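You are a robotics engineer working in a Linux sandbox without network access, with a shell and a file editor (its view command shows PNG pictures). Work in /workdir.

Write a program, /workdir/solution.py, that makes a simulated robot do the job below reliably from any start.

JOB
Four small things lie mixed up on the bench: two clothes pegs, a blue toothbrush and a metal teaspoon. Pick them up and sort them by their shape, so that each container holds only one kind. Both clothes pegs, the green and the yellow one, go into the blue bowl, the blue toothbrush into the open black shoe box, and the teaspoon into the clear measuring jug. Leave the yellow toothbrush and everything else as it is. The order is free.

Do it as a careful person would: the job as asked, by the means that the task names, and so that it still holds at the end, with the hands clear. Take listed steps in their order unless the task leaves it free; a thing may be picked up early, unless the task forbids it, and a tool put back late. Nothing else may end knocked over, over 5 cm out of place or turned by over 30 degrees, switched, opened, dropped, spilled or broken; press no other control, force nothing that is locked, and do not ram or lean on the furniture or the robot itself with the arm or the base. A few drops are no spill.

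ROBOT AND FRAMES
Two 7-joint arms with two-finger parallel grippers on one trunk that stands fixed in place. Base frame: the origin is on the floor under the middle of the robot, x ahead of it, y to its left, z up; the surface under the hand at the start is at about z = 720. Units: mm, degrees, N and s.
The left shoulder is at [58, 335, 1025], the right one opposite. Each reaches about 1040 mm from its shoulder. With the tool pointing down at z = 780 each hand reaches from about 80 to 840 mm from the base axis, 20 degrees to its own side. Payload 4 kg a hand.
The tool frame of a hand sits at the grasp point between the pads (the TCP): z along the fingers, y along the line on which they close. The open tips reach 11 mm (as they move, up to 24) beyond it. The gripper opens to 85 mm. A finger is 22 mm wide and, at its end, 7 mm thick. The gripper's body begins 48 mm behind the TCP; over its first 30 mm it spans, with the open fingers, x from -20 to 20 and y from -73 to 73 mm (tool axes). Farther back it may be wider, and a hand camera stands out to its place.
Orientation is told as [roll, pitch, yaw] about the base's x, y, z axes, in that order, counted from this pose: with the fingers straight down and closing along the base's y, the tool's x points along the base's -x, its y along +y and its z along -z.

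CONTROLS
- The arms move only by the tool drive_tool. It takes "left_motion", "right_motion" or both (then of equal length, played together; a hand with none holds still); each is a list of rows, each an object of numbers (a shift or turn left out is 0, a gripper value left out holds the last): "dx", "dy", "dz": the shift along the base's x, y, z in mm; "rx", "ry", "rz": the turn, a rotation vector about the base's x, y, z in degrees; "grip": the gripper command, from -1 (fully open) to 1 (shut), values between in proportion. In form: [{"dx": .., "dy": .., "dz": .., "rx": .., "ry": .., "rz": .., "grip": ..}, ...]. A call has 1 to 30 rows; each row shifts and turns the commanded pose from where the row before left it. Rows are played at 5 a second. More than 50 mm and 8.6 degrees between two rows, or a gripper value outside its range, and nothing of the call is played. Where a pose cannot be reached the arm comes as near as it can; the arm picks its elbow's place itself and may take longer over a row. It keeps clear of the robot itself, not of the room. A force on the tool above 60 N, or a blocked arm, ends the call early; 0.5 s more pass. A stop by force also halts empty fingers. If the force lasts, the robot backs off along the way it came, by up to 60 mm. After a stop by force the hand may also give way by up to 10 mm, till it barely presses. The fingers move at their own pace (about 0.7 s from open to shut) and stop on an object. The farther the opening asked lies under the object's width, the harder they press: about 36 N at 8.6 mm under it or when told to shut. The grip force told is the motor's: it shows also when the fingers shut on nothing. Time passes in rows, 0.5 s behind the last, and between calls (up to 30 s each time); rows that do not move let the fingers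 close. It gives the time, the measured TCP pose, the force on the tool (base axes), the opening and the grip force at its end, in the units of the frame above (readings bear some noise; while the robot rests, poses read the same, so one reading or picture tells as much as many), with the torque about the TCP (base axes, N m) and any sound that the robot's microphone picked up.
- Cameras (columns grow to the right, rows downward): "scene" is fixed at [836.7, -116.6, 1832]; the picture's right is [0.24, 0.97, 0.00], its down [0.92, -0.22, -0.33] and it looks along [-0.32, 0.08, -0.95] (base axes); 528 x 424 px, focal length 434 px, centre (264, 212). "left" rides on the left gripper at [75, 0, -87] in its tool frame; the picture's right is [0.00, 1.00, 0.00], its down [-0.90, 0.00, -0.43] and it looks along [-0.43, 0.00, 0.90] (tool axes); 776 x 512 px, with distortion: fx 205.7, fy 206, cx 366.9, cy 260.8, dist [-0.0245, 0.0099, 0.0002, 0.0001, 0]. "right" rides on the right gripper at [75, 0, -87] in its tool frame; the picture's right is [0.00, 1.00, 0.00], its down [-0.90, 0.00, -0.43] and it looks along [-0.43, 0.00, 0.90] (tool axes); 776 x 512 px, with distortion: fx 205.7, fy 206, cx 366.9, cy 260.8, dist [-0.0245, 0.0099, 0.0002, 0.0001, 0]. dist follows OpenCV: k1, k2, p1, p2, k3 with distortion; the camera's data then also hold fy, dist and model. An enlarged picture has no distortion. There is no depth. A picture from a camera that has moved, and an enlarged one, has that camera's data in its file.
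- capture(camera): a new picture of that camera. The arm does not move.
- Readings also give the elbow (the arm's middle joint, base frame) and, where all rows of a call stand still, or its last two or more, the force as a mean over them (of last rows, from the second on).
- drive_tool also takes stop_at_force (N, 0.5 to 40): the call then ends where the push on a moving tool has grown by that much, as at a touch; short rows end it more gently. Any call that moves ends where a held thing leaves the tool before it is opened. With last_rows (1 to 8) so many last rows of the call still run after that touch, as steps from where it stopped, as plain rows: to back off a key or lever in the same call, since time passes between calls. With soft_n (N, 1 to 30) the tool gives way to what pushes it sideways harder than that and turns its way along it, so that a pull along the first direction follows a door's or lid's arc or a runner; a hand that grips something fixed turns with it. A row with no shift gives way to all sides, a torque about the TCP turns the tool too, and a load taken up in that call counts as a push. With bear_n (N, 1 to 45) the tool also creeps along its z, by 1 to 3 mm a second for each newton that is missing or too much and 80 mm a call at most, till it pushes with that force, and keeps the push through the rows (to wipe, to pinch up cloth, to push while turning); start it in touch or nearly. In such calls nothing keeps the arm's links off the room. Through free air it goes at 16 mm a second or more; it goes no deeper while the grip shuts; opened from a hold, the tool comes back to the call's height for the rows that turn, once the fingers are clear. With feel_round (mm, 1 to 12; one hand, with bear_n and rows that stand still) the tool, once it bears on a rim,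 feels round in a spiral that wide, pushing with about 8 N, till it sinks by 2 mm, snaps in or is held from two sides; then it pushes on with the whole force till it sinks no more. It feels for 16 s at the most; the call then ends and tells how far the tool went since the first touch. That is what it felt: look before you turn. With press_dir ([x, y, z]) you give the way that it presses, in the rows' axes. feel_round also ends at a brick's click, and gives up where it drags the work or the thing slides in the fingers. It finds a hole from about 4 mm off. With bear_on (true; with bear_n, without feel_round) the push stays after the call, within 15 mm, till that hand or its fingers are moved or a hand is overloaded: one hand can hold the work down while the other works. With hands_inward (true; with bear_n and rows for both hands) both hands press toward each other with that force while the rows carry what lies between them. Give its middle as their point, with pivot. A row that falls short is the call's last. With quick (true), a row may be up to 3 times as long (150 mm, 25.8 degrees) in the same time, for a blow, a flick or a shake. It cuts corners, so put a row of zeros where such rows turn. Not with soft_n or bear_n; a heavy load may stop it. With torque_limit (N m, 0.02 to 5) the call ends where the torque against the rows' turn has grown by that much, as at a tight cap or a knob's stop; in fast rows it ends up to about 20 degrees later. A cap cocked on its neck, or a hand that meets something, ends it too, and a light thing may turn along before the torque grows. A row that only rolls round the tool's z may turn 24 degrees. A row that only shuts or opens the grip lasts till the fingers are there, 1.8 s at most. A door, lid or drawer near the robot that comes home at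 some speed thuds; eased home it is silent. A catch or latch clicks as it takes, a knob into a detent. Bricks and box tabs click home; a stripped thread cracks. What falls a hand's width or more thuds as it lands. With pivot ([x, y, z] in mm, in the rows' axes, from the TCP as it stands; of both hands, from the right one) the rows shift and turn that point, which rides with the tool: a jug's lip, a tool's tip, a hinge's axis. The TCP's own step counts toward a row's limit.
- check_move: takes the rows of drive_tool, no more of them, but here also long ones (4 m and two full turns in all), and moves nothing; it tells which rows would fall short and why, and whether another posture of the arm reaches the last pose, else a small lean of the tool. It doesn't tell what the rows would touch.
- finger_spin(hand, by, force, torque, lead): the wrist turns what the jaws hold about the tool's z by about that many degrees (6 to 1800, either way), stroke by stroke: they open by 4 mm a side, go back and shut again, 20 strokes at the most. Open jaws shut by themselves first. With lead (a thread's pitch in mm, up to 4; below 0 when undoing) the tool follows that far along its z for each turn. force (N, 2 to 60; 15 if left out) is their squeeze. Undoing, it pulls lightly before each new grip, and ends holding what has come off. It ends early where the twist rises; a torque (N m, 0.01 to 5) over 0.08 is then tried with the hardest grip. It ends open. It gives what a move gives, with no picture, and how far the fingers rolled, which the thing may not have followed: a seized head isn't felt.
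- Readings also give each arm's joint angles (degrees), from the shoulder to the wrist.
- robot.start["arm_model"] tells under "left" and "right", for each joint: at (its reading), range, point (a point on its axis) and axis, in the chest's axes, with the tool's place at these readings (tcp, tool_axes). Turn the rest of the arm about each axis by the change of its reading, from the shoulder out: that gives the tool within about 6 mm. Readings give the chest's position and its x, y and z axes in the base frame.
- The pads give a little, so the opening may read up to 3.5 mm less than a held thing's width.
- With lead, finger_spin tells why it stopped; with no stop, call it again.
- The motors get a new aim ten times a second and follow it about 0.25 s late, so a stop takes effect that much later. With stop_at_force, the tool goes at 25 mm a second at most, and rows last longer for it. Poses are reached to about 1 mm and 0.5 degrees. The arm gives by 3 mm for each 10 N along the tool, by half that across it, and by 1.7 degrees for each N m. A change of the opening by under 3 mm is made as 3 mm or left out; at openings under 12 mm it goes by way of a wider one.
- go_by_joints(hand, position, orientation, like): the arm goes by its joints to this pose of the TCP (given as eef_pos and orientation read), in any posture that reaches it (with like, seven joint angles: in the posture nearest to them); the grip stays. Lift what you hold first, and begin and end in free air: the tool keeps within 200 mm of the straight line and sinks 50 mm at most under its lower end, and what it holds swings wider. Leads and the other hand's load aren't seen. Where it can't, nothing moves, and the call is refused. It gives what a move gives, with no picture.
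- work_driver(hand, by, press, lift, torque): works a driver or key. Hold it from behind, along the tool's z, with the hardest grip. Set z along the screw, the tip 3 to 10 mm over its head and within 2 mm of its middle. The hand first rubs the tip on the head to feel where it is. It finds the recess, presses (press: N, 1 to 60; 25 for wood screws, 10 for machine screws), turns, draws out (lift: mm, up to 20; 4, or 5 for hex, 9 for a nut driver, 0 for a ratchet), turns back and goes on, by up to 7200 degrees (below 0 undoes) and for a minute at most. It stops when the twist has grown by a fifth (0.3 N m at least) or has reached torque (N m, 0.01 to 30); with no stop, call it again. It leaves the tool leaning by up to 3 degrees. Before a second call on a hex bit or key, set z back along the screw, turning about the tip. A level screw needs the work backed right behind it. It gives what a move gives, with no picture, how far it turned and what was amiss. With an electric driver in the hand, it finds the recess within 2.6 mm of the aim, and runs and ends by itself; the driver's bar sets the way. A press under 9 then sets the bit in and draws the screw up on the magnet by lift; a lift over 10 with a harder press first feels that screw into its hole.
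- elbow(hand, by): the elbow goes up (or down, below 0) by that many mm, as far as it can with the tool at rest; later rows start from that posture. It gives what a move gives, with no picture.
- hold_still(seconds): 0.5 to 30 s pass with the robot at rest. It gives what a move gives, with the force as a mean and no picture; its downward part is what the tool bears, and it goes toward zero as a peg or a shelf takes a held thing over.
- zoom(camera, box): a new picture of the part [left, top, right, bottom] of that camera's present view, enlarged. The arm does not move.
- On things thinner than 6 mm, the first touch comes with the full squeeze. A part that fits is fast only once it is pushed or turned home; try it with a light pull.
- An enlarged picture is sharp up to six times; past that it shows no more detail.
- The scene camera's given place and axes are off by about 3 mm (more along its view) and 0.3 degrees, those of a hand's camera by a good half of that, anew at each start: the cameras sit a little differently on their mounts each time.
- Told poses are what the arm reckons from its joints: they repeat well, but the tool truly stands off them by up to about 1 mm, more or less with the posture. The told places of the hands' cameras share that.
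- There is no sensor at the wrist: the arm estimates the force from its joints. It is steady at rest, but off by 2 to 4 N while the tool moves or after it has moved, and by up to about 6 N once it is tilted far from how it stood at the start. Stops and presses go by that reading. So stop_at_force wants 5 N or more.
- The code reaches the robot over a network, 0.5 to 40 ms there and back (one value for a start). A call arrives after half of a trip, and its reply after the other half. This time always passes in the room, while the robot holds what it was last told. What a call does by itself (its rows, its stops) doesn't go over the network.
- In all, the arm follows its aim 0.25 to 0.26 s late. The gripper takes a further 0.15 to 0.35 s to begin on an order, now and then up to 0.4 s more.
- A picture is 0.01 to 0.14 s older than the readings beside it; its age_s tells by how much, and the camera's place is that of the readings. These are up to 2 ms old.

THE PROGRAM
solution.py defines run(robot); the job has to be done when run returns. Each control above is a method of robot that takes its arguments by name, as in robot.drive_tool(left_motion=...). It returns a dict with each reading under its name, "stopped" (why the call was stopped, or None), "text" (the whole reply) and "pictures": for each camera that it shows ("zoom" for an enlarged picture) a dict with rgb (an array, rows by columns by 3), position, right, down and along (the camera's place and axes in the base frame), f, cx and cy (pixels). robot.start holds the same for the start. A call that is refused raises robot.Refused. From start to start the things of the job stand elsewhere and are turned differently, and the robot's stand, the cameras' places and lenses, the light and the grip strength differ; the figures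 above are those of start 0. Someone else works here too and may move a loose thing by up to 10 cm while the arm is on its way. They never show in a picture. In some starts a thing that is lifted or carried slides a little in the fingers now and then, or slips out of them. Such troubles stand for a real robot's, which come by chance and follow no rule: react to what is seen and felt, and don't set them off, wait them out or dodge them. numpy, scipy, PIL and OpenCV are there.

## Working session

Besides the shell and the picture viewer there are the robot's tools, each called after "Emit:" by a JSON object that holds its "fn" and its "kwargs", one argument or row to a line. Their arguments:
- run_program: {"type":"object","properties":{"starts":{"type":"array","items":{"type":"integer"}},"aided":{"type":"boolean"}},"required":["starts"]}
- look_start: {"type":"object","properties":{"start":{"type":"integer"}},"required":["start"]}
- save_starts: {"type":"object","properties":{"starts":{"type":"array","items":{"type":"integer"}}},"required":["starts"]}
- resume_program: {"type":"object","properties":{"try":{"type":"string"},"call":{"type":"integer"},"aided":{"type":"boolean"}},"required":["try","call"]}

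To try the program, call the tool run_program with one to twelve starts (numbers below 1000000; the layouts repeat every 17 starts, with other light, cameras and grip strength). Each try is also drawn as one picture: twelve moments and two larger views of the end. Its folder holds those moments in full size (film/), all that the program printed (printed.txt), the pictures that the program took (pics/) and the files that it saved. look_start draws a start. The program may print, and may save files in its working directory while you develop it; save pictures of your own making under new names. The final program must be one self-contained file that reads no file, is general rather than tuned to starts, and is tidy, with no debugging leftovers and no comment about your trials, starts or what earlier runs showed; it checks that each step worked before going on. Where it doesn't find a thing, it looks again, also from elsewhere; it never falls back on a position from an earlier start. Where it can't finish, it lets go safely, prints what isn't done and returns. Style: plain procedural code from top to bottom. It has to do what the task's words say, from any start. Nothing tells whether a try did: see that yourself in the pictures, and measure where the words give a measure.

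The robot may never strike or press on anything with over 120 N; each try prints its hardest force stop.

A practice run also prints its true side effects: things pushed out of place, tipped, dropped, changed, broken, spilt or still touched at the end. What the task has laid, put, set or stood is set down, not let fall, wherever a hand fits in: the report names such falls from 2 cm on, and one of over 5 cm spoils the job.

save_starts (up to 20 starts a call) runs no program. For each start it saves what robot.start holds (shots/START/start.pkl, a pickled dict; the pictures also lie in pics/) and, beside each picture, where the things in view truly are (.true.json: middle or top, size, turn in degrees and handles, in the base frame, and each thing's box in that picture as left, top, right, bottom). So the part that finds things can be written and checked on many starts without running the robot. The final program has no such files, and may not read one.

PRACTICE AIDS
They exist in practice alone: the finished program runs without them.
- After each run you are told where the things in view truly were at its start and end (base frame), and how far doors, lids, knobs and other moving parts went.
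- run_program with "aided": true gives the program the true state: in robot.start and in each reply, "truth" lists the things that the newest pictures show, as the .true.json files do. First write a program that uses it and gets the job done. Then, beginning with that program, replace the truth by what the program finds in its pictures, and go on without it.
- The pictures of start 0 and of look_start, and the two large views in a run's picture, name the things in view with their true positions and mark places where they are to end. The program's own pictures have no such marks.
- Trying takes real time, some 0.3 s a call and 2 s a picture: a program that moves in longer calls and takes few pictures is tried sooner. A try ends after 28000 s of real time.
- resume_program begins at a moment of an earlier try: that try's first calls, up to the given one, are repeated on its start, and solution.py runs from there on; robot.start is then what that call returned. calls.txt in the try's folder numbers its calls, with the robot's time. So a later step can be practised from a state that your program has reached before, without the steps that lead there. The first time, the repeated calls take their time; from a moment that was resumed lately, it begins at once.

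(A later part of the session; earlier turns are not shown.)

```bash
cd /workdir; wc -l dev/s*.py dev/dbg.py; cat dev/s1_head.py dev/dbg.py dev/s2_see.py
```

```text
   78 dev/s1_head.py
  317 dev/s2_see.py
  246 dev/s3_plan.py
  138 dev/s4_move.py
  384 dev/s5_job.py
   15 dev/sheet.py
   24 dev/stress.py
   16 dev/dbg.py
 1218 total
"""Sort two clothes pegs, a toothbrush and a teaspoon into the bowl, the shoe box and the jug.

Units are mm, degrees and N, in the base frame. A place is (x, y, heading) on the bench.
"""
import itertools

import cv2
import numpy as np
from scipy import ndimage
from scipy.spatial.transform import Rotation

BENCH = 720.0
AREA_LOW, AREA_HIGH = np.array([180.0, -720.0]), np.array([960.0, 660.0])
UP = np.array([0.0, 0.0, 1.0])
TOOL_DOWN = np.diag([-1.0, 1.0, -1.0])
SIDE = {'left': 1, 'right': -1}
SHOULDER = {'left': np.array([58.0, 335.0]), 'right': np.array([58.0, -335.0])}
PARK = {'left': [300, 430, 1130, 65], 'right': [300, -430, 1130, -65]}
LENS = np.array([75.0, 0.0, -87.0])
SHOULDER_Z, UPPER_ARM, FOREARM, WRIST = 1025.0, 420.0, 314.0, 310.0
CRUISE = BENCH + 210
# Where the hands' cameras look in a search; x counts from the bench's front edge.
SEARCH_SPOTS = np.array([(90, -420), (90, -210), (310, -250), (310, -40), (90, 0), (90, 210), (310, 170), (310, 380), (90, 420)])
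MOST_GOES = 16

GOAL = {'green peg': 'bowl', 'yellow peg': 'bowl', 'toothbrush': 'box', 'teaspoon': 'jug'}
LENGTH = {'green peg': 72.0, 'yellow peg': 72.0, 'toothbrush': 179.0, 'teaspoon': 140.0}
WIDTH = {'green peg': 17.0, 'yellow peg': 17.0, 'toothbrush': 14.0, 'teaspoon': 9.0}

RIM = {'bowl': 84.0, 'box': 116.0, 'jug': 145.0, 'rack': 128.0}
HALF = {'box': np.array([155.5, 95.5]), 'rack': np.array([153.0, 128.0])}
# Outer radius of the round containers at some heights over the bench.
PROFILE = {'bowl': np.array([[4, 47], [12, 55], [20, 61], [30, 67], [45, 74], [60, 79], [84, 85.0]]),
           'jug': np.array([[4, 50], [145, 60.0]])}
OUTER = {'bowl': 85.0, 'jug': 98.0}
WALL = {'bowl': 5.0, 'box': 4.0, 'jug': 3.0}
FLOOR = {None: 0.0, 'bowl': 4.0, 'box': 4.0, 'jug': 4.0, 'rack': 0.0}


def heading(degrees):
    return np.stack([np.cos(np.radians(degrees)), np.sin(np.radians(degrees))], -1)


def bearing(vector):
    return np.degrees(np.arctan2(vector[1], vector[0]))


def spread(places, points):
    """Bench coordinates of a thing's own points (along, across), for one place or many."""
    places = np.asarray(places, float)[..., None, :]
    along = heading(places[..., 2])
    return places[..., :2] + points[:, :1] * along + points[:, 1:2] * along[..., ::-1] * [-1, 1]


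def unspread(place, xy):
    """The own coordinates (along, across) of bench points, for a thing at this place."""
    return (xy - place[:2]) @ heading(place[2] + np.array([0, 90])).T


def turned(axis, degrees):
    """Rotation matrices about the axis 'x', 'y' or 'z'."""
    vectors = np.multiply.outer(degrees, np.eye(3)['xyz'.index(axis)])
    return Rotation.from_rotvec(vectors, degrees=True).as_matrix()


def wrap(degrees, period=360):
    return (degrees + period / 2) % period - period / 2


def lattice(*axes):
    return np.stack(np.meshgrid(*axes, indexing='ij'), -1).astype(float)


def disc(radius):
    size = 2 * int(round(radius)) + 1
    return cv2.getStructuringElement(cv2.MORPH_ELLIPSE, (size, size))



NOTE = {}
DEBUG = {}
np.set_printoptions(suppress=True, legacy='1.25', linewidth=200)
import re
def note(*a):
    open('log.txt', 'a').write(re.sub(r' +', ' ', ' '.join(map(str, ('%.0f' % DEBUG['cell']['now']['t'], *a))).replace('array', '').replace("'", '')) + '\n')

def note_truth(cell, hand, reply):
    if hand in cell['load'] and reply.get('truth'):
        key = {'teaspoon': 'teaspoon', 'toothbrush': 'spare toothbrush'}.get(DEBUG['held'], 'clothes peg')
        p, a = pose(cell, hand)
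        ts = [t for t in reply['truth'] if t['name'] == key]
        if ts:
            t = min(ts, key=lambda t: np.linalg.norm(t['centre'] - p))
            note('inhand', DEBUG['held'], ((t['centre'] - p) @ a).round(1), 'exp', cell['load'][hand]['centre'].round(1), 'w', opening_of(cell, hand), {k: v for k, v in t.items() if k not in ('name', 'centre', 'box')})
# ---------------------------------------------------------------- seeing

def project(picture, points):
    offset = points - picture['position']
    depth = np.maximum(offset @ picture['along'], 1e-3)
    x, y = offset @ picture['right'] / depth, offset @ picture['down'] / depth
    if 'dist' in picture:
        k1, k2, p1, p2, k3 = picture['dist']
        r = x * x + y * y
        x, y = x * k + 2 * p1 * x * y + p2 * (r + 2 * x * x), y * k + p1 * (r + 2 * y * y) + 2 * p2 * x * y
    return np.stack([picture['cx'] + picture['f'] * x, picture['cy'] + picture.get('fy', picture['f']) * y], -1)


def behind_fingers(rays, opening):
    """Which rays of a hand camera (tool axes) end on its own gripper."""
    depth = np.maximum(rays[..., 2], 1e-3)
    ahead, aside = -rays[..., 0] / depth, abs(rays[..., 1]) / depth
    fingers = (ahead > 0.52) & (aside < (opening / 2 + 17) / 95 + np.maximum(0, ahead - 0.65))
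    gap = aside < (opening / 2 - 3) / 115
    return (fingers & ~gap) | (ahead > 1.0)


def top_view(pictures, low, high, step, tone=0.0, grip=None):
    """Lay one camera's pictures onto the bench's plane.

    The layers are log brightness and the log ratios of green to red and to blue, each less the
    bench's own tone. grip is the tool's axes and opening, for a hand's camera.
    """
    cells = lattice(np.arange(low[0], high[0], step), np.arange(low[1], high[1], step), [BENCH])[:, :, 0]
    rgb, seen = np.full(cells.shape, 80, np.float32), np.zeros(cells.shape[:2], bool)
    for picture in pictures:
        pixels = np.clip(project(picture, cells), -9, 9999).astype(np.float32)
        inside = ((pixels > -0.6) & (pixels < np.array(picture['rgb'].shape[1::-1]) - 0.4)).all(-1) & ~seen
        smooth = cv2.GaussianBlur(picture['rgb'].astype(np.float32), (0, 0), 0.6)
        rgb[inside] = cv2.remap(smooth, pixels, None, cv2.INTER_LINEAR, borderMode=cv2.BORDER_REPLICATE)[inside]
        seen |= inside
    eye = pictures[0]['position']
    if grip is not None:
        seen &= ~behind_fingers((cells - eye) @ grip[0], grip[1])
    red, green, blue = np.moveaxis(np.log(rgb + 6), -1, 0)
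    layers = np.stack([(red + green + blue) / 3, green - red, green - blue], -1) - np.float32(tone)
    layers[~seen] = 0
    return {'eye': eye, 'low': np.asarray(low, float), 'step': step, 'seen': seen, 'cells': cells[..., :2],
            'layers': layers, 'light': layers[..., 0], 'green': layers[..., 1], 'yellow': layers[..., 2]}


def bench_tone(picture, grip):
    """The bench's colour as this camera shows it: the commonest one in front of the robot."""
    view = top_view([picture], (330, -450), (620, 450), 4.0, grip=grip)
    colours = view['layers'][view['seen']]
    tone = np.median(colours, 0)
    for _ in range(3):
        apart = np.linalg.norm((colours - tone) * [0.2, 1, 1], axis=1)
        tone = np.median(colours[apart <= np.percentile(apart, 60)], 0)
    return tone


def bench_bounds(view):
    """The bench's corners: its front and left edges are where its colour ends."""
    wood = (abs(blurred(view, view['yellow'], 2)) < 0.1) & (blurred(view, view['green'], 2) < 0.09)
    x, y = view['cells'][:, 0, 0], view['cells'][0, :, 1]
    rows = (wood.sum(1) / np.maximum(view['seen'].sum(1), 1) - 0.5)[x < 480]
    front = x[np.argmin(np.cumsum(rows))]
    strip = (x > front) & (x < front + 400)
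    columns = np.where(y > 300, wood[strip].sum(0) - 0.25 * view['seen'][strip].sum(0), 1)
    return np.array([front, AREA_LOW[1]]), np.array([AREA_HIGH[0], y[np.argmax(np.cumsum(columns))]])


def over_bench(view, bounds, margin):
    return ((view['cells'] > bounds[0] - margin) & (view['cells'] < bounds[1] + margin)).all(-1)


def to_bench(view, xy, height):
    """Where a point at this height over the bench appears in the view."""
    eye = view['eye']
    return eye[:2] + (xy - eye[:2]) * (eye[2] - BENCH) / (eye[2] - BENCH - height)


def from_bench(view, xy, height):
    eye = view['eye']
    return eye[:2] + (xy - eye[:2]) * (eye[2] - BENCH - height) / (eye[2] - BENCH)


def blurred(view, layer, sigma):
    """A smoothed layer, NaN where the view shows nothing."""
    weight = cv2.GaussianBlur(view['seen'].astype(np.float32), (0, 0), sigma / view['step'])
    total = cv2.GaussianBlur((layer * view['seen']).astype(np.float32), (0, 0), sigma / view['step'])
    return np.where(view['seen'], total / np.maximum(weight, 1e-3), np.nan)


def sample(view, layer, xy):
    index = np.moveaxis((xy - view['low']) / view['step'], -1, 0)
    return ndimage.map_coordinates(layer, index, order=1, cval=np.nan)


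def mean_seen(values, least):
    """Mean of the values that were seen; it shrinks where under that share of them were."""
    return np.nansum(values, -1) / np.maximum(np.isfinite(values).sum(-1), least * values.shape[-1])


def climb(score, place, steps):
    """Improve a place by trying its neighbours, at each (mm, degrees) step in turn."""
    for shift, turn in steps:
        near = np.arange(-2, 3)
        trials = place + lattice(near * shift, near * shift, near * turn if turn else [0]).reshape(-1, 3)
        place = trials[np.argmax(score(trials))]
    return place


def paint(view, name):
    """Mask of the colour that this thing has."""
    light, green, yellow = view['light'], view['green'], view['yellow']
    if name == 'green peg':
        return (green > 0.36) & (yellow > 0.14) & (yellow < green + 0.25)
    if name == 'yellow peg':
        return (yellow > 0.52) & (light > -0.1) & (green > -0.2) & (green < 0.3)
    return (green > 0.26) & (yellow < -0.13)


def coloured(view):
    return paint(view, 'green peg') | paint(view, 'yellow peg') | paint(view, 'toothbrush')


def outline(view, name, places):
    """Points and outward normals of a container's outline in the view; of the box or rack, its rim."""
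    if name in HALF:
        shares = np.linspace(-0.92, 0.92, 14)
        normals = np.repeat([[1.0, 0], [-1, 0], [0, 1], [0, -1]], len(shares), 0)
        rim = (normals + np.tile(shares, 4)[:, None] * abs(normals[:, ::-1])) * (HALF[name] - 1.5)
        return to_bench(view, spread(places, rim), RIM[name]), spread(places * [0, 0, 1], normals)
    normals = heading(np.arange(0, 360, 7.5))
    rings = np.stack([to_bench(view, places[..., None, :2] + radius * normals, height)
                      for height, radius in PROFILE[name][[0, len(PROFILE[name]) // 2, -1]]])
    outermost = np.argmax((rings * normals).sum(-1), 0)
    return np.take_along_axis(rings, outermost[None, ..., None], 0)[0], normals


def silhouette(view, name, place, margin):
    """Mask of what a container covers in the view."""
    points = outline(view, name, place)[0]
    if name in HALF:
        corners = spread(place, lattice([-1, 1], [-1, 1]).reshape(-1, 2) * HALF[name])
        points = np.r_[corners, to_bench(view, corners, RIM[name])]
    hull = cv2.convexHull(((points - view['low']) / view['step'])[:, ::-1].round().astype(np.int32))
    mask = cv2.fillConvexPoly(np.zeros(view['seen'].shape, np.uint8), hull, 1)
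    return (cv2.dilate if margin > 0 else cv2.erode)(mask, disc(abs(margin) / view['step'])) > 0


def find_fixture(view, name, low, high, known=None):
    """The place between these corners at which a fixture's outline fits best, or None. One near the known place is preferred."""
    if name == 'box':
        layer = np.clip(view['yellow'], 0, 0.3) / 0.3
    elif name == 'bowl':
        layer = np.clip(view['green'] - view['yellow'] - 0.3, 0, 0.6) / 0.6
    elif name == 'rack':
        wires = np.nan_to_num(blurred(view, view['green'], 1.8) - blurred(view, view['green'], 7))
        layer = cv2.morphologyEx(np.clip(wires / 0.02 - 0.7, 0, 1), cv2.MORPH_CLOSE, disc(14 / view['step']))
    else:
        layer = np.where(coloured(view), 0, np.clip(view['green'], -0.1, 0.25)) / 0.15

    def scorer(gap):
        smooth = blurred(view, layer, gap * 0.6)

        def score(places):
            points, normals = outline(view, name, places)
            drop = sample(view, smooth, points - gap * normals) - sample(view, smooth, points + gap * normals)
            return mean_seen(np.tanh(2 * drop), 0.55)
        return score

    spots = lattice(np.arange(low[0], high[0], 12), np.arange(low[1], high[1], 12)).reshape(-1, 2)
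    spots = spots[~(sample(view, blurred(view, layer, 15), to_bench(view, spots, RIM[name])) < 0.4)]
    if not len(spots):
        return None
    turn = float(name in HALF)
    angles = [0] if name not in HALF else np.arange(0, 180, 9) if known is None else known[2] + np.arange(-36, 37, 9)
    coarse, fine = scorer(14), scorer(4)
    starts = np.concatenate([np.c_[spots, np.full(len(spots), angle)] for angle in angles])
    scores = np.concatenate([coarse(part) for part in np.array_split(starts, len(angles))])
    fits = []
    while len(fits) < 5 and len(starts):
        start = starts[np.argmax(scores)]
        place = climb(coarse, start, [(4, 2.5 * turn)])
        fits.append(climb(fine, place, [(3, 1.2 * turn), (1.2, 0.5 * turn), (0.5, 0.2 * turn)]))
        others = np.linalg.norm(starts[:, :2] - start[:2], axis=1) > 30
        starts, scores = starts[others], scores[others]
    scores = fine(np.array(fits))
    if known is not None:
        scores += 0.05 - np.minimum(np.linalg.norm((fits - known)[:, :2], axis=1) / 500, 0.1)
    NOTE[name] = np.sort(scores)[::-1].round(2), np.array(fits)[np.argsort(-scores)]
    return fits[np.argmax(scores)] if scores.max() > 0.55 else None


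def find_painted(view, name, painted, allowed):
    """A peg or the toothbrush: the best long patch of its colour. The toothbrush heads for its bristles."""
    step = view['step']
    labels, count = ndimage.label(cv2.morphologyEx(painted.astype(np.uint8), cv2.MORPH_CLOSE, disc(6 / step)))
    brink = ~ndimage.binary_erosion(view['seen'], iterations=3)
    best = None
    for label in 1 + np.flatnonzero(np.bincount(labels.ravel(), minlength=count + 1)[1:] * step ** 2 > 150):
        patch = labels == label
        pale = name == 'yellow peg' and np.percentile(view['yellow'][patch], 70) < 0.62
        if pale or brink[patch].any() or allowed[patch].mean() < 0.7:
            continue
        points = from_bench(view, view['cells'][patch], 6)
        middle = points.mean(0)
        axes = np.linalg.svd(points - middle, full_matrices=False)[2]
        own = (points - middle) @ axes.T
        (first, near), (last, far) = np.percentile(own, [0.2, 99.8], axis=0)
        share = (last - first + step) / LENGTH[name]
        if not 0.25 < share < 1.25 or not 4 < far - near < 36:
            continue
        if -first > last:
            axes, first, last = -axes, -last, -first
        along = first + LENGTH[name] / 2 if name == 'toothbrush' and share > 0.75 else (first + last) / 2
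        found = {'place': np.r_[middle + along * axes[0], bearing(axes[0])], 'whole': share > 0.78,
                 'fit': min(share, 1 / share)}
        if best is None or found['fit'] > best['fit']:
            best = found
    return best


def oddness(view):
    """From 0 to 1, how far each spot differs from its surroundings, painted things aside."""
    step = view['step']
    shrink = max(1, int(round(4 / step)))
    small = np.clip(view['layers'][::shrink, ::shrink] * [60, 200, 200] + 128, 0, 255).astype(np.uint8)
    ground = cv2.medianBlur(np.ascontiguousarray(small), 2 * int(34 / (shrink * step)) + 1).astype(np.float32)
    ground = (cv2.resize(ground, view['seen'].shape[::-1]) - 128) / [60, 200, 200]
    apart = cv2.GaussianBlur(view['layers'], (0, 0), 0.8 / step) - ground
    odd = np.tanh((np.linalg.norm(apart / [0.6, 0.13, 0.2], axis=-1)) ** 2)
    odd[cv2.dilate(coloured(view).astype(np.uint8), disc(4 / step)) > 0] = 0
    return odd


def find_spoon(view, allowed):
    """The teaspoon, heading for its scoop: a spoon's shape that differs from its surroundings."""
    step = view['step']
    odd = blurred(view, oddness(view), 1.5)
    glitter = blurred(view, abs(blurred(view, view['light'], 1) - blurred(view, view['light'], 4)), 2)

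    stem = np.c_[np.linspace(-66, 18, 15), np.zeros(15)]
    flank = np.c_[np.zeros(15), np.linspace(8.5, 6.5, 15)]
    around = heading(np.linspace(-140, 140, 18))
    scoop = [47, 0] + np.r_[around * [19, 11], around[::2] * [10, 6]]
    beyond = np.r_[[47, 0] + around * [28, 19], [[-75, 0], [-78, 0], [-81, 0]]]

    def score(places):
        def value(layer, points, height, unseen):
            return np.nan_to_num(sample(view, layer, to_bench(view, spread(places, points), height)), nan=unseen)
        rise = np.interp(stem[:, :1], [-70, 18], [1, 13])
        sides = np.maximum(value(odd, stem + flank, rise, 1), value(odd, stem - flank, rise, 1))
        handle = (value(odd, stem, rise, 0) - sides).mean(-1)
        bowl = value(odd, scoop, 10, 0).mean(-1) - 1.4 * value(odd, beyond, 10, 0.7).mean(-1)
        shine = np.minimum(value(glitter, scoop, 10, 0).mean(-1) / 0.12, 1)
        return np.sqrt(np.maximum(handle, 0) * np.maximum(bowl, 0)) * shine

    blobs = np.nan_to_num(blurred(view, np.nan_to_num(odd), 8) - blurred(view, np.nan_to_num(odd), 24))
    peaks = (blobs == ndimage.maximum_filter(blobs, int(14 / step))) & (blobs > 0.08) & allowed
    spots = from_bench(view, view['cells'][peaks][np.argsort(-blobs[peaks])[:80]], 10)
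    if not len(spots):
        return None
    angles = np.arange(0, 360, 3.0)
    starts = np.array([np.c_[spot - 47 * heading(angles), angles] for spot in spots])
    scores = score(starts)
    starts = starts[np.arange(len(spots)), scores.argmax(1)][np.argsort(-scores.max(1))[:8]]
    fits = np.array([climb(score, start, [(2.5, 2), (1.5, 1), (0.6, 0.5)]) for start in starts])
    scores = score(fits)
    NOTE['teaspoon'] = np.sort(scores)[::-1].round(2), fits[np.argsort(-scores)]
    return {'place': fits[np.argmax(scores)], 'whole': scores.max() > 0.54, 'fit': scores.max()} if scores.max() > 0.45 else None


def metal_in_jug(view, place):
    """Whether something dark or shining shows against the jug's milky inside."""
    inside = np.linalg.norm(from_bench(view, view['cells'], RIM['jug']) - place[:2], axis=-1) < 48
    inside &= view['seen']
    if not inside.any():
        return False
    apart = (view['layers'][inside] - np.median(view['layers'][inside], 0)) / [0.55, 0.25, 0.3]
    NOTE['metal'] = np.count_nonzero(np.linalg.norm(apart, axis=1) > 1) * view['step'] ** 2
    return np.count_nonzero(np.linalg.norm(apart, axis=1) > 1) * view['step'] ** 2 > 200


def find_thing(view, name, fixtures, allowed):
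    """Look for a small thing where that mask allows, but not on the fixtures that look like it."""
    apart = view['seen']
    for alike in {'toothbrush': ['bowl'], 'teaspoon': ['jug', 'rack']}.get(name, []):
        if alike in fixtures:
            apart = apart & ~silhouette(view, alike, fixtures[alike], -10 if alike == 'rack' else 9)
    if name == 'teaspoon':
        return find_spoon(view, allowed & apart)
    return find_painted(view, name, paint(view, name) & apart, allowed)


def still_there(view, name, place):
    """Whether what the view shows of a thing's middle line is covered by it, and the line beyond its ends is not."""
    marks = oddness(view) > 0.7 if name == 'teaspoon' else paint(view, name)
    marks = np.where(view['seen'], cv2.dilate(marks.astype(np.uint8), disc(5 / view['step'])), np.nan)
    half = LENGTH[name] / 2
    shares = []
    for along in (np.arange(8 - half, half - (24 if name == 'toothbrush' else 8), 2),
                  np.outer([-1, 1], half + np.arange(16, 30, 2)).ravel()):
        values = sample(view, marks, to_bench(view, spread(place, np.c_[along, 0 * along]), 8))
        shares.append(mean_seen(values, 0.05))
    NOTE['still'] = np.round(shares, 2)
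    return shares[0] > 0.25 and shares[1] < 0.45


def find_clutter(view, bounds, fixtures):
    """A map of the distance to other bulky things, which show as wide grey patches."""
    step = view['step']
    grey = (blurred(view, view['green'], 1) > 0.115) & over_bench(view, bounds, -12)
    for name, place in fixtures.items():
        grey &= ~silhouette(view, name, place, 45 if name == 'jug' else 8)
    grey = cv2.morphologyEx(grey.astype(np.uint8), cv2.MORPH_OPEN, disc(18 / step))
    away = np.minimum(cv2.distanceTransform(1 - grey, cv2.DIST_L2, 3), 999) * step
    return {'low': view['low'], 'step': step, 'away': away}
```

```bash
cd /workdir; cat dev/s3_plan.py dev/s4_move.py
```

```text
# ---------------------------------------------------------------- planning

def tip_reach(opening):
    """How far the finger tips reach beyond the TCP."""
    return np.sqrt(57.5 ** 2 - (opening / 2 - 5.7) ** 2) - 33


def hand_points(opening):
    """Points on the outside of the hand and its camera, in the tool frame."""
    tip, pad = tip_reach(opening), opening / 2
    knuckle = np.interp(opening, [30, 85], [66, 73])
    # Each cross-section is an octagon: its z, the corner on the x side, the corner on the y side.
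    sections = np.array([[-200, 40, 17, 17, 40], [-103, 39, 16, 16, 39], [-85, 30, 30, 15, 42], [-72, 20, 30, 14, knuckle],
                         [tip - 46, 19.5, pad + 14, 14, pad + 30], [tip - 7, 11, pad + 7, 11, pad + 14],
                         [tip - 3, 11, pad, 11, pad + 7], [tip, 11, pad, 11, pad + 7]])
    parts = []
    for z in np.r_[sections[:, 0], np.arange(-112, tip - 10, 9)]:
        x1, y1, x2, y2 = (np.interp(z, sections[:, 0], column) for column in sections.T[1:])
        quarter = np.array([[x1, 0, z], [x1, y1 / 2, z], [x1, y1, z], [x2, y2, z], [0, y2, z]])
        parts.append(np.unique((quarter * lattice([-1, 1], [-1, 1], [1])).reshape(-1, 3), axis=0))
    for x, y, z in (((65, 95), 15, (-86, -118)), ((-62, -30), 20, (-86, -122)), ((30, 75), 46, (-138, -172))):
        parts.append(lattice(np.linspace(*x, 3), [-y, 0, y], z).reshape(-1, 3))
    return np.concatenate(parts)


def underside(name):
    """Points on a small thing as it lies, in its own frame."""
    if name == 'teaspoon':
        return np.array([[-70, 0, 0], [-25, 0, 6], [17, 0, 12], [45, 0, 0], [48, -14, 9], [48, 14, 9], [70, 0, 9.0]])
    return lattice(np.linspace(-0.5, 0.5, 7) * LENGTH[name], [-WIDTH[name] / 2, WIDTH[name] / 2], [0]).reshape(-1, 3)


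def beyond(own, half):
    """Signed distance of points from a rectangle with these half sizes."""
    over = abs(own) - half
    return np.linalg.norm(np.maximum(over, 0), axis=-1) + np.minimum(over.max(-1), 0)


def wall_distance(name, place, xy):
    """Signed distance on the bench from a fixture's rim."""
    if name in HALF:
        return beyond(unspread(place, xy), HALF[name])
    return np.linalg.norm(xy - place[:2], axis=-1) - PROFILE[name][-1, 1]


def holder(cell, xy):
    """The fixture within whose rim this point lies, or None."""
    return next((name for name, place in cell['fixtures'].items() if wall_distance(name, place, xy) < -4), None)


def room(cell, points, inside, own):
    """How much room each point has. All under a rim counts as solid, but for the container worked in."""
    xy, height = points[..., :2], points[..., 2] - BENCH

    def gap(aside, top):
        return beyond(np.maximum(np.stack([aside, height - top], -1) + 500, 0), 500)

    gaps = [np.full(height.shape, 200.0)]
    for name, place in cell['fixtures'].items():
        aside = wall_distance(name, place, xy)
        if name in PROFILE:
            radius = aside + PROFILE[name][-1, 1]
            aside = radius - np.interp(height, *PROFILE[name].T) if name == inside else radius - OUTER[name]
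        gaps.append(gap(-aside - WALL[name] if name == inside and name in WALL else aside, RIM[name]))
    for name, thing in cell['things'].items():
        if name != own:
            spot = unspread(thing['place'], xy)
            spot[..., 1] = np.maximum(abs(spot[..., 1]) - 9 * (name == 'teaspoon') * (spot[..., 0] > 22), 0)
            aside = beyond(spot, np.array([LENGTH[name], WIDTH[name]]) / 2)
            gaps.append(2 + 2 * gap(aside, 15 + FLOOR[inside]))
    # Clutter is only known roughly, so it is shunned but rules nothing out.
    away = np.nan_to_num(sample(cell['clutter'], cell['clutter']['away'], xy), nan=200)
    return np.minimum(np.min(gaps, 0), np.maximum(gap(away, 110), 5))


def in_reach(hand, positions, axes):
    """Whether the arm gets to these poses and up from them, without being folded, stretched or bent to its limit."""
    positions = np.stack([positions, np.maximum(positions, [-np.inf, -np.inf, CRUISE])])
    wrists = positions - WRIST * axes[..., 2] - np.r_[SHOULDER[hand], SHOULDER_Z]
    span = np.linalg.norm(wrists, axis=-1)
    forearm = np.arccos(np.clip((span ** 2 + FOREARM ** 2 - UPPER_ARM ** 2) / (2 * span * FOREARM), -1, 1))
    bend = np.arccos(np.clip((wrists * axes[..., 2]).sum(-1) / span, -1, 1)) - forearm
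    return ((span > 250) & (span < 724) & (np.degrees(bend) < 102)).all(0)


def wrist_roll(hand, positions, axes):
    """The yaw of tool poses, and the yaw at which the arm's last joint stands mid-range there."""
    wrists = positions - WRIST * axes[..., 2]
    yaw = np.degrees(np.arctan2(-axes[..., 1, 0] - axes[..., 0, 1], axes[..., 1, 1] - axes[..., 0, 0]))
    return yaw, bearing((wrists[..., :2] - SHOULDER[hand]).T) + SIDE[hand] * 168


def best_poses(cell, hand, positions, axes, cost, points, inside, own):
    """The cheapest few (cost, index) among poses that are in reach and leave these tool points room.

    A point's fourth number is how much less room it needs than the others.
    """
    usable = in_reach(hand, positions, axes)
    cost = cost + np.maximum(abs(wrap(np.subtract(*wrist_roll(hand, positions, axes)))) - 120, 0) / 30
    order = np.array([index for index in np.argsort(cost) if usable[index] and np.isfinite(cost[index])], int)
    best = []
    for first in range(0, len(order), 150):
        part = order[first:first + 150]
        if len(best) == 8 and cost[part[0]] > best[-1][0]:
            break
        placed = positions[part, None] + points[:, :3] @ axes[part].transpose(0, 2, 1)
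        least = (room(cell, placed, inside, own) + points[:, 3]).min(1)
        total = cost[part] + np.maximum(18 - least, 0) ** 2 / 25
        best = sorted(best + list(zip(total[least > 3], part[least > 3])))[:8]
        NOTE.setdefault('least', {}).update(zip(part, least))
    return best


def plan_grasps(cell, hand, name):
    """Ways to take a thing with this hand, best first."""
    place = cell['things'][name]['place']
    inside = holder(cell, place[:2])
    # The spoon is taken near its handle's end with the hand leaning that way, so that it can hang into the jug.
    if name == 'teaspoon':
        offsets, offset_cost, liked_pitch = [-26, -34, -17, -6], [0, 0, 1, 2.4], -40
    elif name == 'toothbrush':
        offsets, offset_cost, liked_pitch = [0, -15, 15, -35, 30, -55], [0, 0.3, 0.5, 1.2, 1.5, 3], 0
    else:
        offsets, offset_cost, liked_pitch = [0, 10, -10], [0, 1.5, 1.5], 0
    needs = np.outer([5, 45, 110], [np.sin(np.radians(liked_pitch)), 0, np.cos(np.radians(liked_pitch))]) + [offsets[0], 0, 0]
    styles = [(0, WIDTH[name], WIDTH[name] + 26, 0), (0, WIDTH[name], WIDTH[name] + 14, 0.8)]
    if 'peg' in name:
        styles.append((90, LENGTH[name], 85, 4))
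    grasps = []
    for across, width, opening, style_cost in styles:
        choices = lattice([0] if across else range(len(offsets)), [0, -15, 15], [0, -8, 8, -16, 16],
                          [0, -12, 12, -22, 22, -32, 32, -40, 40], [0, 180]).reshape(-1, 5)
        choice, twist, roll, pitch, flip = choices.T
        offset = np.take(offsets, choice.astype(int))
        tilt = turned('y', pitch) @ turned('z', flip) @ TOOL_DOWN
        own_axes = turned('z', across + twist) @ turned('x', roll) @ tilt
        points = hand_points(opening)
        lowest = (own_axes[:, 2] @ points.T).min(1)
        closing = (tip_reach(width) - tip_reach(opening)) * -own_axes[:, 2, 2]
        own = np.c_[offset, 0 * offset, 0 * offset] - tip_reach(width) * own_axes[..., 2]
        own[:, 2] = closing + 0.3 - lowest

        # Both pads have to reach well down the thing's sides.
        corners = lattice([-width / 2, width / 2], [-11, 11], [tip_reach(width)])[:, :, 0, [1, 0, 2]]
        pads = own[:, None, None] + np.einsum('nij,pcj->npci', own_axes, corners)
        bite = (top_of(name, pads[..., 0]) - pads[..., 2]).max(2).min(1)

        camera_low = own[:, 2] + own_axes[:, 2] @ LENS < 75
        pitch_cost = np.where(abs(pitch - liked_pitch) < 10, abs(pitch - liked_pitch), abs(pitch) + 1.5 * abs(liked_pitch)) / 15
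        cost = (style_cost + np.take(offset_cost, choice.astype(int)) + pitch_cost + 1.5 * camera_low
                + (roll / 8) ** 2 + 1.5 * (twist / 15) ** 2 + np.maximum(6 - bite, 0))
        cost[(bite < 4) | ((twist != 0) & bool(across))] = np.inf
        axes = turned('z', place[2]) @ own_axes
        positions = own @ turned('z', place[2]).T + np.r_[place[:2], BENCH + FLOOR[inside]]
        for total, k in best_poses(cell, hand, positions, axes, cost, np.c_[points, np.zeros(len(points))], inside, name):
            square = turned('z', across) @ tilt[k]
            seat = np.r_[offset[k] - tip_reach(width) * square[0, 2], -tip_reach(width) * square[1, 2], own[k, 2]]
            grasps.append({'cost': total, 'position': positions[k], 'axes': axes[k], 'opening': opening,
                           'width': width, 'closing': closing[k], 'tilt': tilt[k], 'centre': -seat @ square,
                           'shape': (underside(name) - seat) @ square, 'needs': (needs - seat) @ square,
                           'NOTE': (across, opening, offset[k], *choices[k, 1:], round(bite[k], 1), round(NOTE['least'][k]))})
    return sorted(grasps, key=lambda grasp: grasp['cost'])[:8]


def top_of(name, along):
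    """How high a small thing's top lies over the bench, at these points along it."""
    if name == 'teaspoon':
        return np.interp(along, [-70, -50, 17, 45, 70], [1.5, 4.3, 14, 4, 9])
    return np.full(np.shape(along), 10.0)


def plan_drags(cell, hand, name):
    """Poses with the shut fingers on a hemmed-in thing, best first, each with the shift that draws it clear."""
    place = cell['things'][name]['place']
    inside = holder(cell, place[:2])
    floor = BENCH + FLOOR[inside]
    offset, yaw, lean = lattice(np.arange(-2, 3) * LENGTH[name] / 6, np.arange(0, 360, 15), [0, -15, 15, -30, 30]).reshape(-1, 3).T
    axes = turned('z', yaw) @ turned('y', lean) @ TOOL_DOWN
    # A leaning tip sets its lower edge down just behind the thing's crest.
    tips = np.c_[-15 * np.sign(lean), 0 * lean, np.full(len(lean), tip_reach(0))]
    contacts = np.c_[spread(place, np.c_[offset, 0 * offset]), floor + top_of(name, offset)]
    positions = contacts - np.einsum('nij,nj->ni', axes, tips)
    cost = abs(offset + 25 * (name == 'teaspoon')) / 20 + abs(lean) / 30
    points = hand_points(0)

    body = np.c_[spread(place, underside(name)[:, :2]), np.full(len(underside(name)), floor + 5)]
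    shifts = np.multiply.outer([30, 50, 75], np.c_[heading(np.arange(0, 360, 15)), np.zeros(24)]).reshape(-1, 3)
    ways = np.multiply.outer(np.linspace(0, 1, 6), shifts)[:, :, None]
    gaps = room(cell, body + ways, inside, name).min(-1)
    gain = np.minimum(gaps[-1], 80) + 5 * (gaps.min(0) - gaps[0]) - np.linalg.norm(shifts, axis=1) / 10
    gain[body[:, 0].min() + shifts[:, 0] < cell['bounds'][0][0] + 25] = -np.inf
    drags = []
    for total, k in best_poses(cell, hand, positions, axes, cost, np.c_[points, np.zeros(len(points))], inside, name):
        free = room(cell, positions[k] + points @ axes[k].T + ways, inside, name).min((0, 2)) > 3
        free &= in_reach(hand, positions[k] + shifts, axes[k])
        if free.any():
            drags.append({'cost': total, 'position': positions[k], 'axes': axes[k],
                          'shift': shifts[np.argmax(np.where(free, gain, -np.inf))],
                          'NOTE': (offset[k], yaw[k], lean[k], round(NOTE['least'][k]))})
    return drags


def release_opening(grasp):
    return min(grasp['width'] + 10, 85)


def plan_set_downs(cell, hand, name, grasp, goal, most_drop):
    """Poses in which to let go of the held thing, best first: in its container, or else on a free spot."""
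    front = cell['bounds'][0][0]
    if goal == 'jug':
        spots, slopes = lattice([-4, -10, -16, -22], [0]), [58, 52, 64, 70]
    elif goal:
        spots, slopes = lattice([0, -10, 10], [0, -12, 12, -30, 30]), [0, -12, 12, -22, 22]
    else:
        spots, slopes = lattice(np.arange(front + 50, 620, 25), np.arange(-225, 301, 25)), [0]
    spots = spots.reshape(-1, 2)
    choice, yaw, slope, drop = lattice(range(len(spots)), np.arange(0, 360, 15), slopes,
                                       np.arange(0, most_drop + 1, 5)).reshape(-1, 4).T
    spots = spots[choice.astype(int)]
    axes = turned('z', yaw) @ turned('y', slope) @ grasp['tilt']
    middles = cell['fixtures'][goal][:2] + np.einsum('nij,nj->ni', turned('z', yaw)[:, :2, :2], spots) if goal else spots
    points = hand_points(release_opening(grasp))
    lowest = (axes[:, 2] @ np.r_[grasp['shape'], points].T).min(1)
    positions = np.c_[middles - axes[:, :2] @ grasp['centre'], BENCH + FLOOR[goal] + drop - lowest]

    # The wrist is best kept over the bench's middle, where nothing tall stands.
    outward = np.linalg.norm((positions - WRIST * axes[..., 2])[:, :2] - [450, 0], axis=1)
    cost = abs(slope - slopes[0]) / 12 + drop / 3 + np.maximum(outward - 300, 0) / 80
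    if goal in ('bowl', 'box'):
        cost += np.linalg.norm(spots, axis=1) / 20
    if goal == 'box':
        cost += abs(wrap(yaw - cell['fixtures'][goal][2], 180)) / 30
    if not goal:
        # A free spot is well on the bench and leaves room for the best grasp.
        needed = positions[:, None] + grasp['needs'] @ axes.transpose(0, 2, 1)
        cost += np.maximum([70, 70, 95] - room(cell, needed, None, name), 0).max(1) / 6
        cost += np.linalg.norm(needed[:, -1, :2] - [450, -30], axis=1) / 100
        inward = positions[:, 0] + (axes[:, 0] @ grasp['shape'].T).min(1) - front
        cost += np.where(inward < 35, np.inf, np.maximum(90 - inward, 0) / 40)
    slack = np.r_[np.zeros(len(points)), np.full(len(grasp['shape']), 10 if goal == 'bowl' else 3)]
    points = np.c_[np.r_[points, grasp['shape']], slack]
    return [{'cost': total, 'position': positions[k], 'axes': axes[k], 'middle': middles[k],
             'NOTE': (*spots[k], yaw[k], slope[k], drop[k], round(NOTE['least'][k]))}
            for total, k in best_poses(cell, hand, positions, axes, cost, points, goal, name)]


# ---------------------------------------------------------------- moving

def pose(cell, hand):
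    turn = Rotation.from_euler('xyz', cell['now'][hand + '_orientation'], degrees=True)
    return np.array(cell['now'][hand + '_eef_pos'], float), turn.as_matrix() @ TOOL_DOWN


def opening_of(cell, hand):
    return cell['now'][hand + '_gripper_width']


def waypoint(hand, position, axes, last_joint=0.0):
    """A pose as (x, y, z, yaw, tilt about x, tilt about y), with the yaw counted within the last joint's range."""
    yaw, middle = wrist_roll(hand, position, axes)
    middle -= SIDE[hand] * last_joint
    tilt = Rotation.from_matrix(axes @ TOOL_DOWN @ turned('z', -yaw)).as_rotvec(degrees=True)
    return np.r_[position, middle + wrap(yaw - middle), tilt[:2]]


def here(cell, hand):
    return waypoint(hand, *pose(cell, hand), cell['now'][hand + '_joint angles'][6])


def axes_along(way):
    tilts = Rotation.from_rotvec(np.c_[way[:, 4:], np.zeros(len(way))], degrees=True).as_matrix()
    return tilts @ turned('z', way[:, 3]) @ TOOL_DOWN


def rows_through(corners, shift=40.0, turn=8.0):
    """Rows that lead straight from each waypoint to the next, in steps of at most this size."""
    way = [corners[0]]
    for end in corners[1:]:
        leg = end - way[-1]
        count = np.ceil(max(np.linalg.norm(leg[:3]) / shift, np.linalg.norm(leg[3:]) / turn, 0.1))
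        way += list(np.linspace(way[-1], end, int(count) + 1)[1:])
    way = np.array(way)
    axes = axes_along(way)
    turns = Rotation.from_matrix(axes[1:] @ axes[:-1].transpose(0, 2, 1)).as_rotvec(degrees=True)
    return [dict(zip(('dx', 'dy', 'dz', 'rx', 'ry', 'rz'), row)) for row in np.c_[np.diff(way[:, :3], axis=0), turns].tolist()]


def drive(cell, hand, rows, **options):
    """Play rows; tells whether they ran to their end."""
    for first in range(0, len(rows), 30):
        cell['now'] = cell['robot'].drive_tool(**{hand + '_motion': rows[first:first + 30]}, **options)
        if cell['now']['stopped']:
            note(hand, 'stopped:', cell['now']['stopped'], cell['now'][hand + '_eef_pos'], cell['now'][hand + '_contact_force'])
            return False
    return True


def set_opening(cell, hand, opening):
    drive(cell, hand, [{'grip': 1 - opening / 42.5}])


def shift_hand(cell, hand, shift, step=40.0, **options):
    start = here(cell, hand)
    return drive(cell, hand, rows_through([start, start + np.r_[shift, 0, 0, 0]], step), **options)


def rise(cell, hand):
    shift_hand(cell, hand, UP * max(CRUISE - pose(cell, hand)[0][2], 0), 25)


def feel_to(cell, hand, position, axes):
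    """Go slowly and straight to a pose, but stop at a touch; tells whether the hand got there."""
    start, end = here(cell, hand), waypoint(hand, position, axes)
    end[3] = start[3] + wrap(end[3] - start[3])
    drive(cell, hand, rows_through([start, end], 10), stop_at_force=9)
    return np.linalg.norm(pose(cell, hand)[0] - position) < 4


def route(cell, hand, position, axes):
    """Waypoints up and across to over a pose, so high that the hand and its load clear every rim."""
    start, end = here(cell, hand), waypoint(hand, position, axes)
    points = np.r_[hand_points(30), cell['load'][hand]['shape']] if hand in cell['load'] else hand_points(30)
    lowest = (axes_along(np.linspace(start, end, 12))[:, 2] @ points.T).min()
    corners = np.array([start, start, end])
    corners[1:, 2] = np.maximum(corners[1:, 2], max(CRUISE, BENCH + max(RIM.values()) + 25 - lowest))
    return corners


def swing(cell, hand, x, y, z, yaw):
    """Go by the joints to an upright pose high over the bench, ending with the elbow up and the arm untwisted."""
    note('EVENT swing', hand, round(z), cell['now'][hand + '_joint angles'][:3])
    outward = SIDE[hand] * bearing([x, y] - SHOULDER[hand])
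    like = np.array([-outward, 15, 0, 95, 0, 70, wrap(180 + outward - SIDE[hand] * yaw)])
    try:
        cell['now'] = cell['robot'].go_by_joints(hand=hand, position=[x, y, z], orientation=[0, 0, wrap(yaw)], like=like.tolist())
    except cell['robot'].Refused as refusal:
        print(f'The {hand} arm keeps its posture: {refusal}')


def arm_twist(cell, hand):
    return abs(cell['now'][hand + '_joint angles'][2])


def travel(cell, hand, position, axes):
    """Take the hand to over a pose; tells whether it got there. An arm that stays short starts afresh from its side."""
    for attempt in range(3):
        if attempt == 2 and pose(cell, hand)[0][2] > CRUISE - 30:
            swing(cell, hand, *PARK[hand])
        corners = route(cell, hand, position, axes)
        if not drive(cell, hand, rows_through(corners)):
            return False
        now, now_axes = pose(cell, hand)
        note(hand, 'travel', corners[-1].round(), 'off', (now - corners[-1, :3]).round(1), 'J', cell['now'][hand + '_joint angles'], 'w', opening_of(cell, hand))
        if np.linalg.norm(now - corners[-1, :3]) < 5 and Rotation.from_matrix(now_axes @ axes.T).magnitude() < 0.04:
            return True
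        note('EVENT short', (now - corners[-1, :3]).round(), cell['now']['text'][-300:].replace('\n', ' / '))
    return False


def first_reachable(cell, hand, plans):
    """The first of these plans whose pose the arm can truly get to, or None."""
    for plan in plans:
        corners = route(cell, hand, plan['position'], plan['axes'])
        rows = rows_through([*corners, waypoint(hand, plan['position'], plan['axes'])], 120, 22)
        answer = cell['robot'].check_move(**{hand + '_motion': rows[:30]})['text']
        if 'fall short' not in answer:
            return plan
        note(hand, 'out of reach', plan['NOTE'], answer[:200])
    return None


def park(cell, hand):
    """Put the hand aside, clear of the bench and of the scene camera's view."""
    position, axes = np.array(PARK[hand][:3], float), turned('z', PARK[hand][3]) @ TOOL_DOWN
    if np.linalg.norm(pose(cell, hand)[0] - position) > 15:
        travel(cell, hand, position, axes)
        if arm_twist(cell, hand) > 60:
            swing(cell, hand, *PARK[hand])


def use(cell, hand):
    park(cell, 'left' if hand == 'right' else 'right')
```

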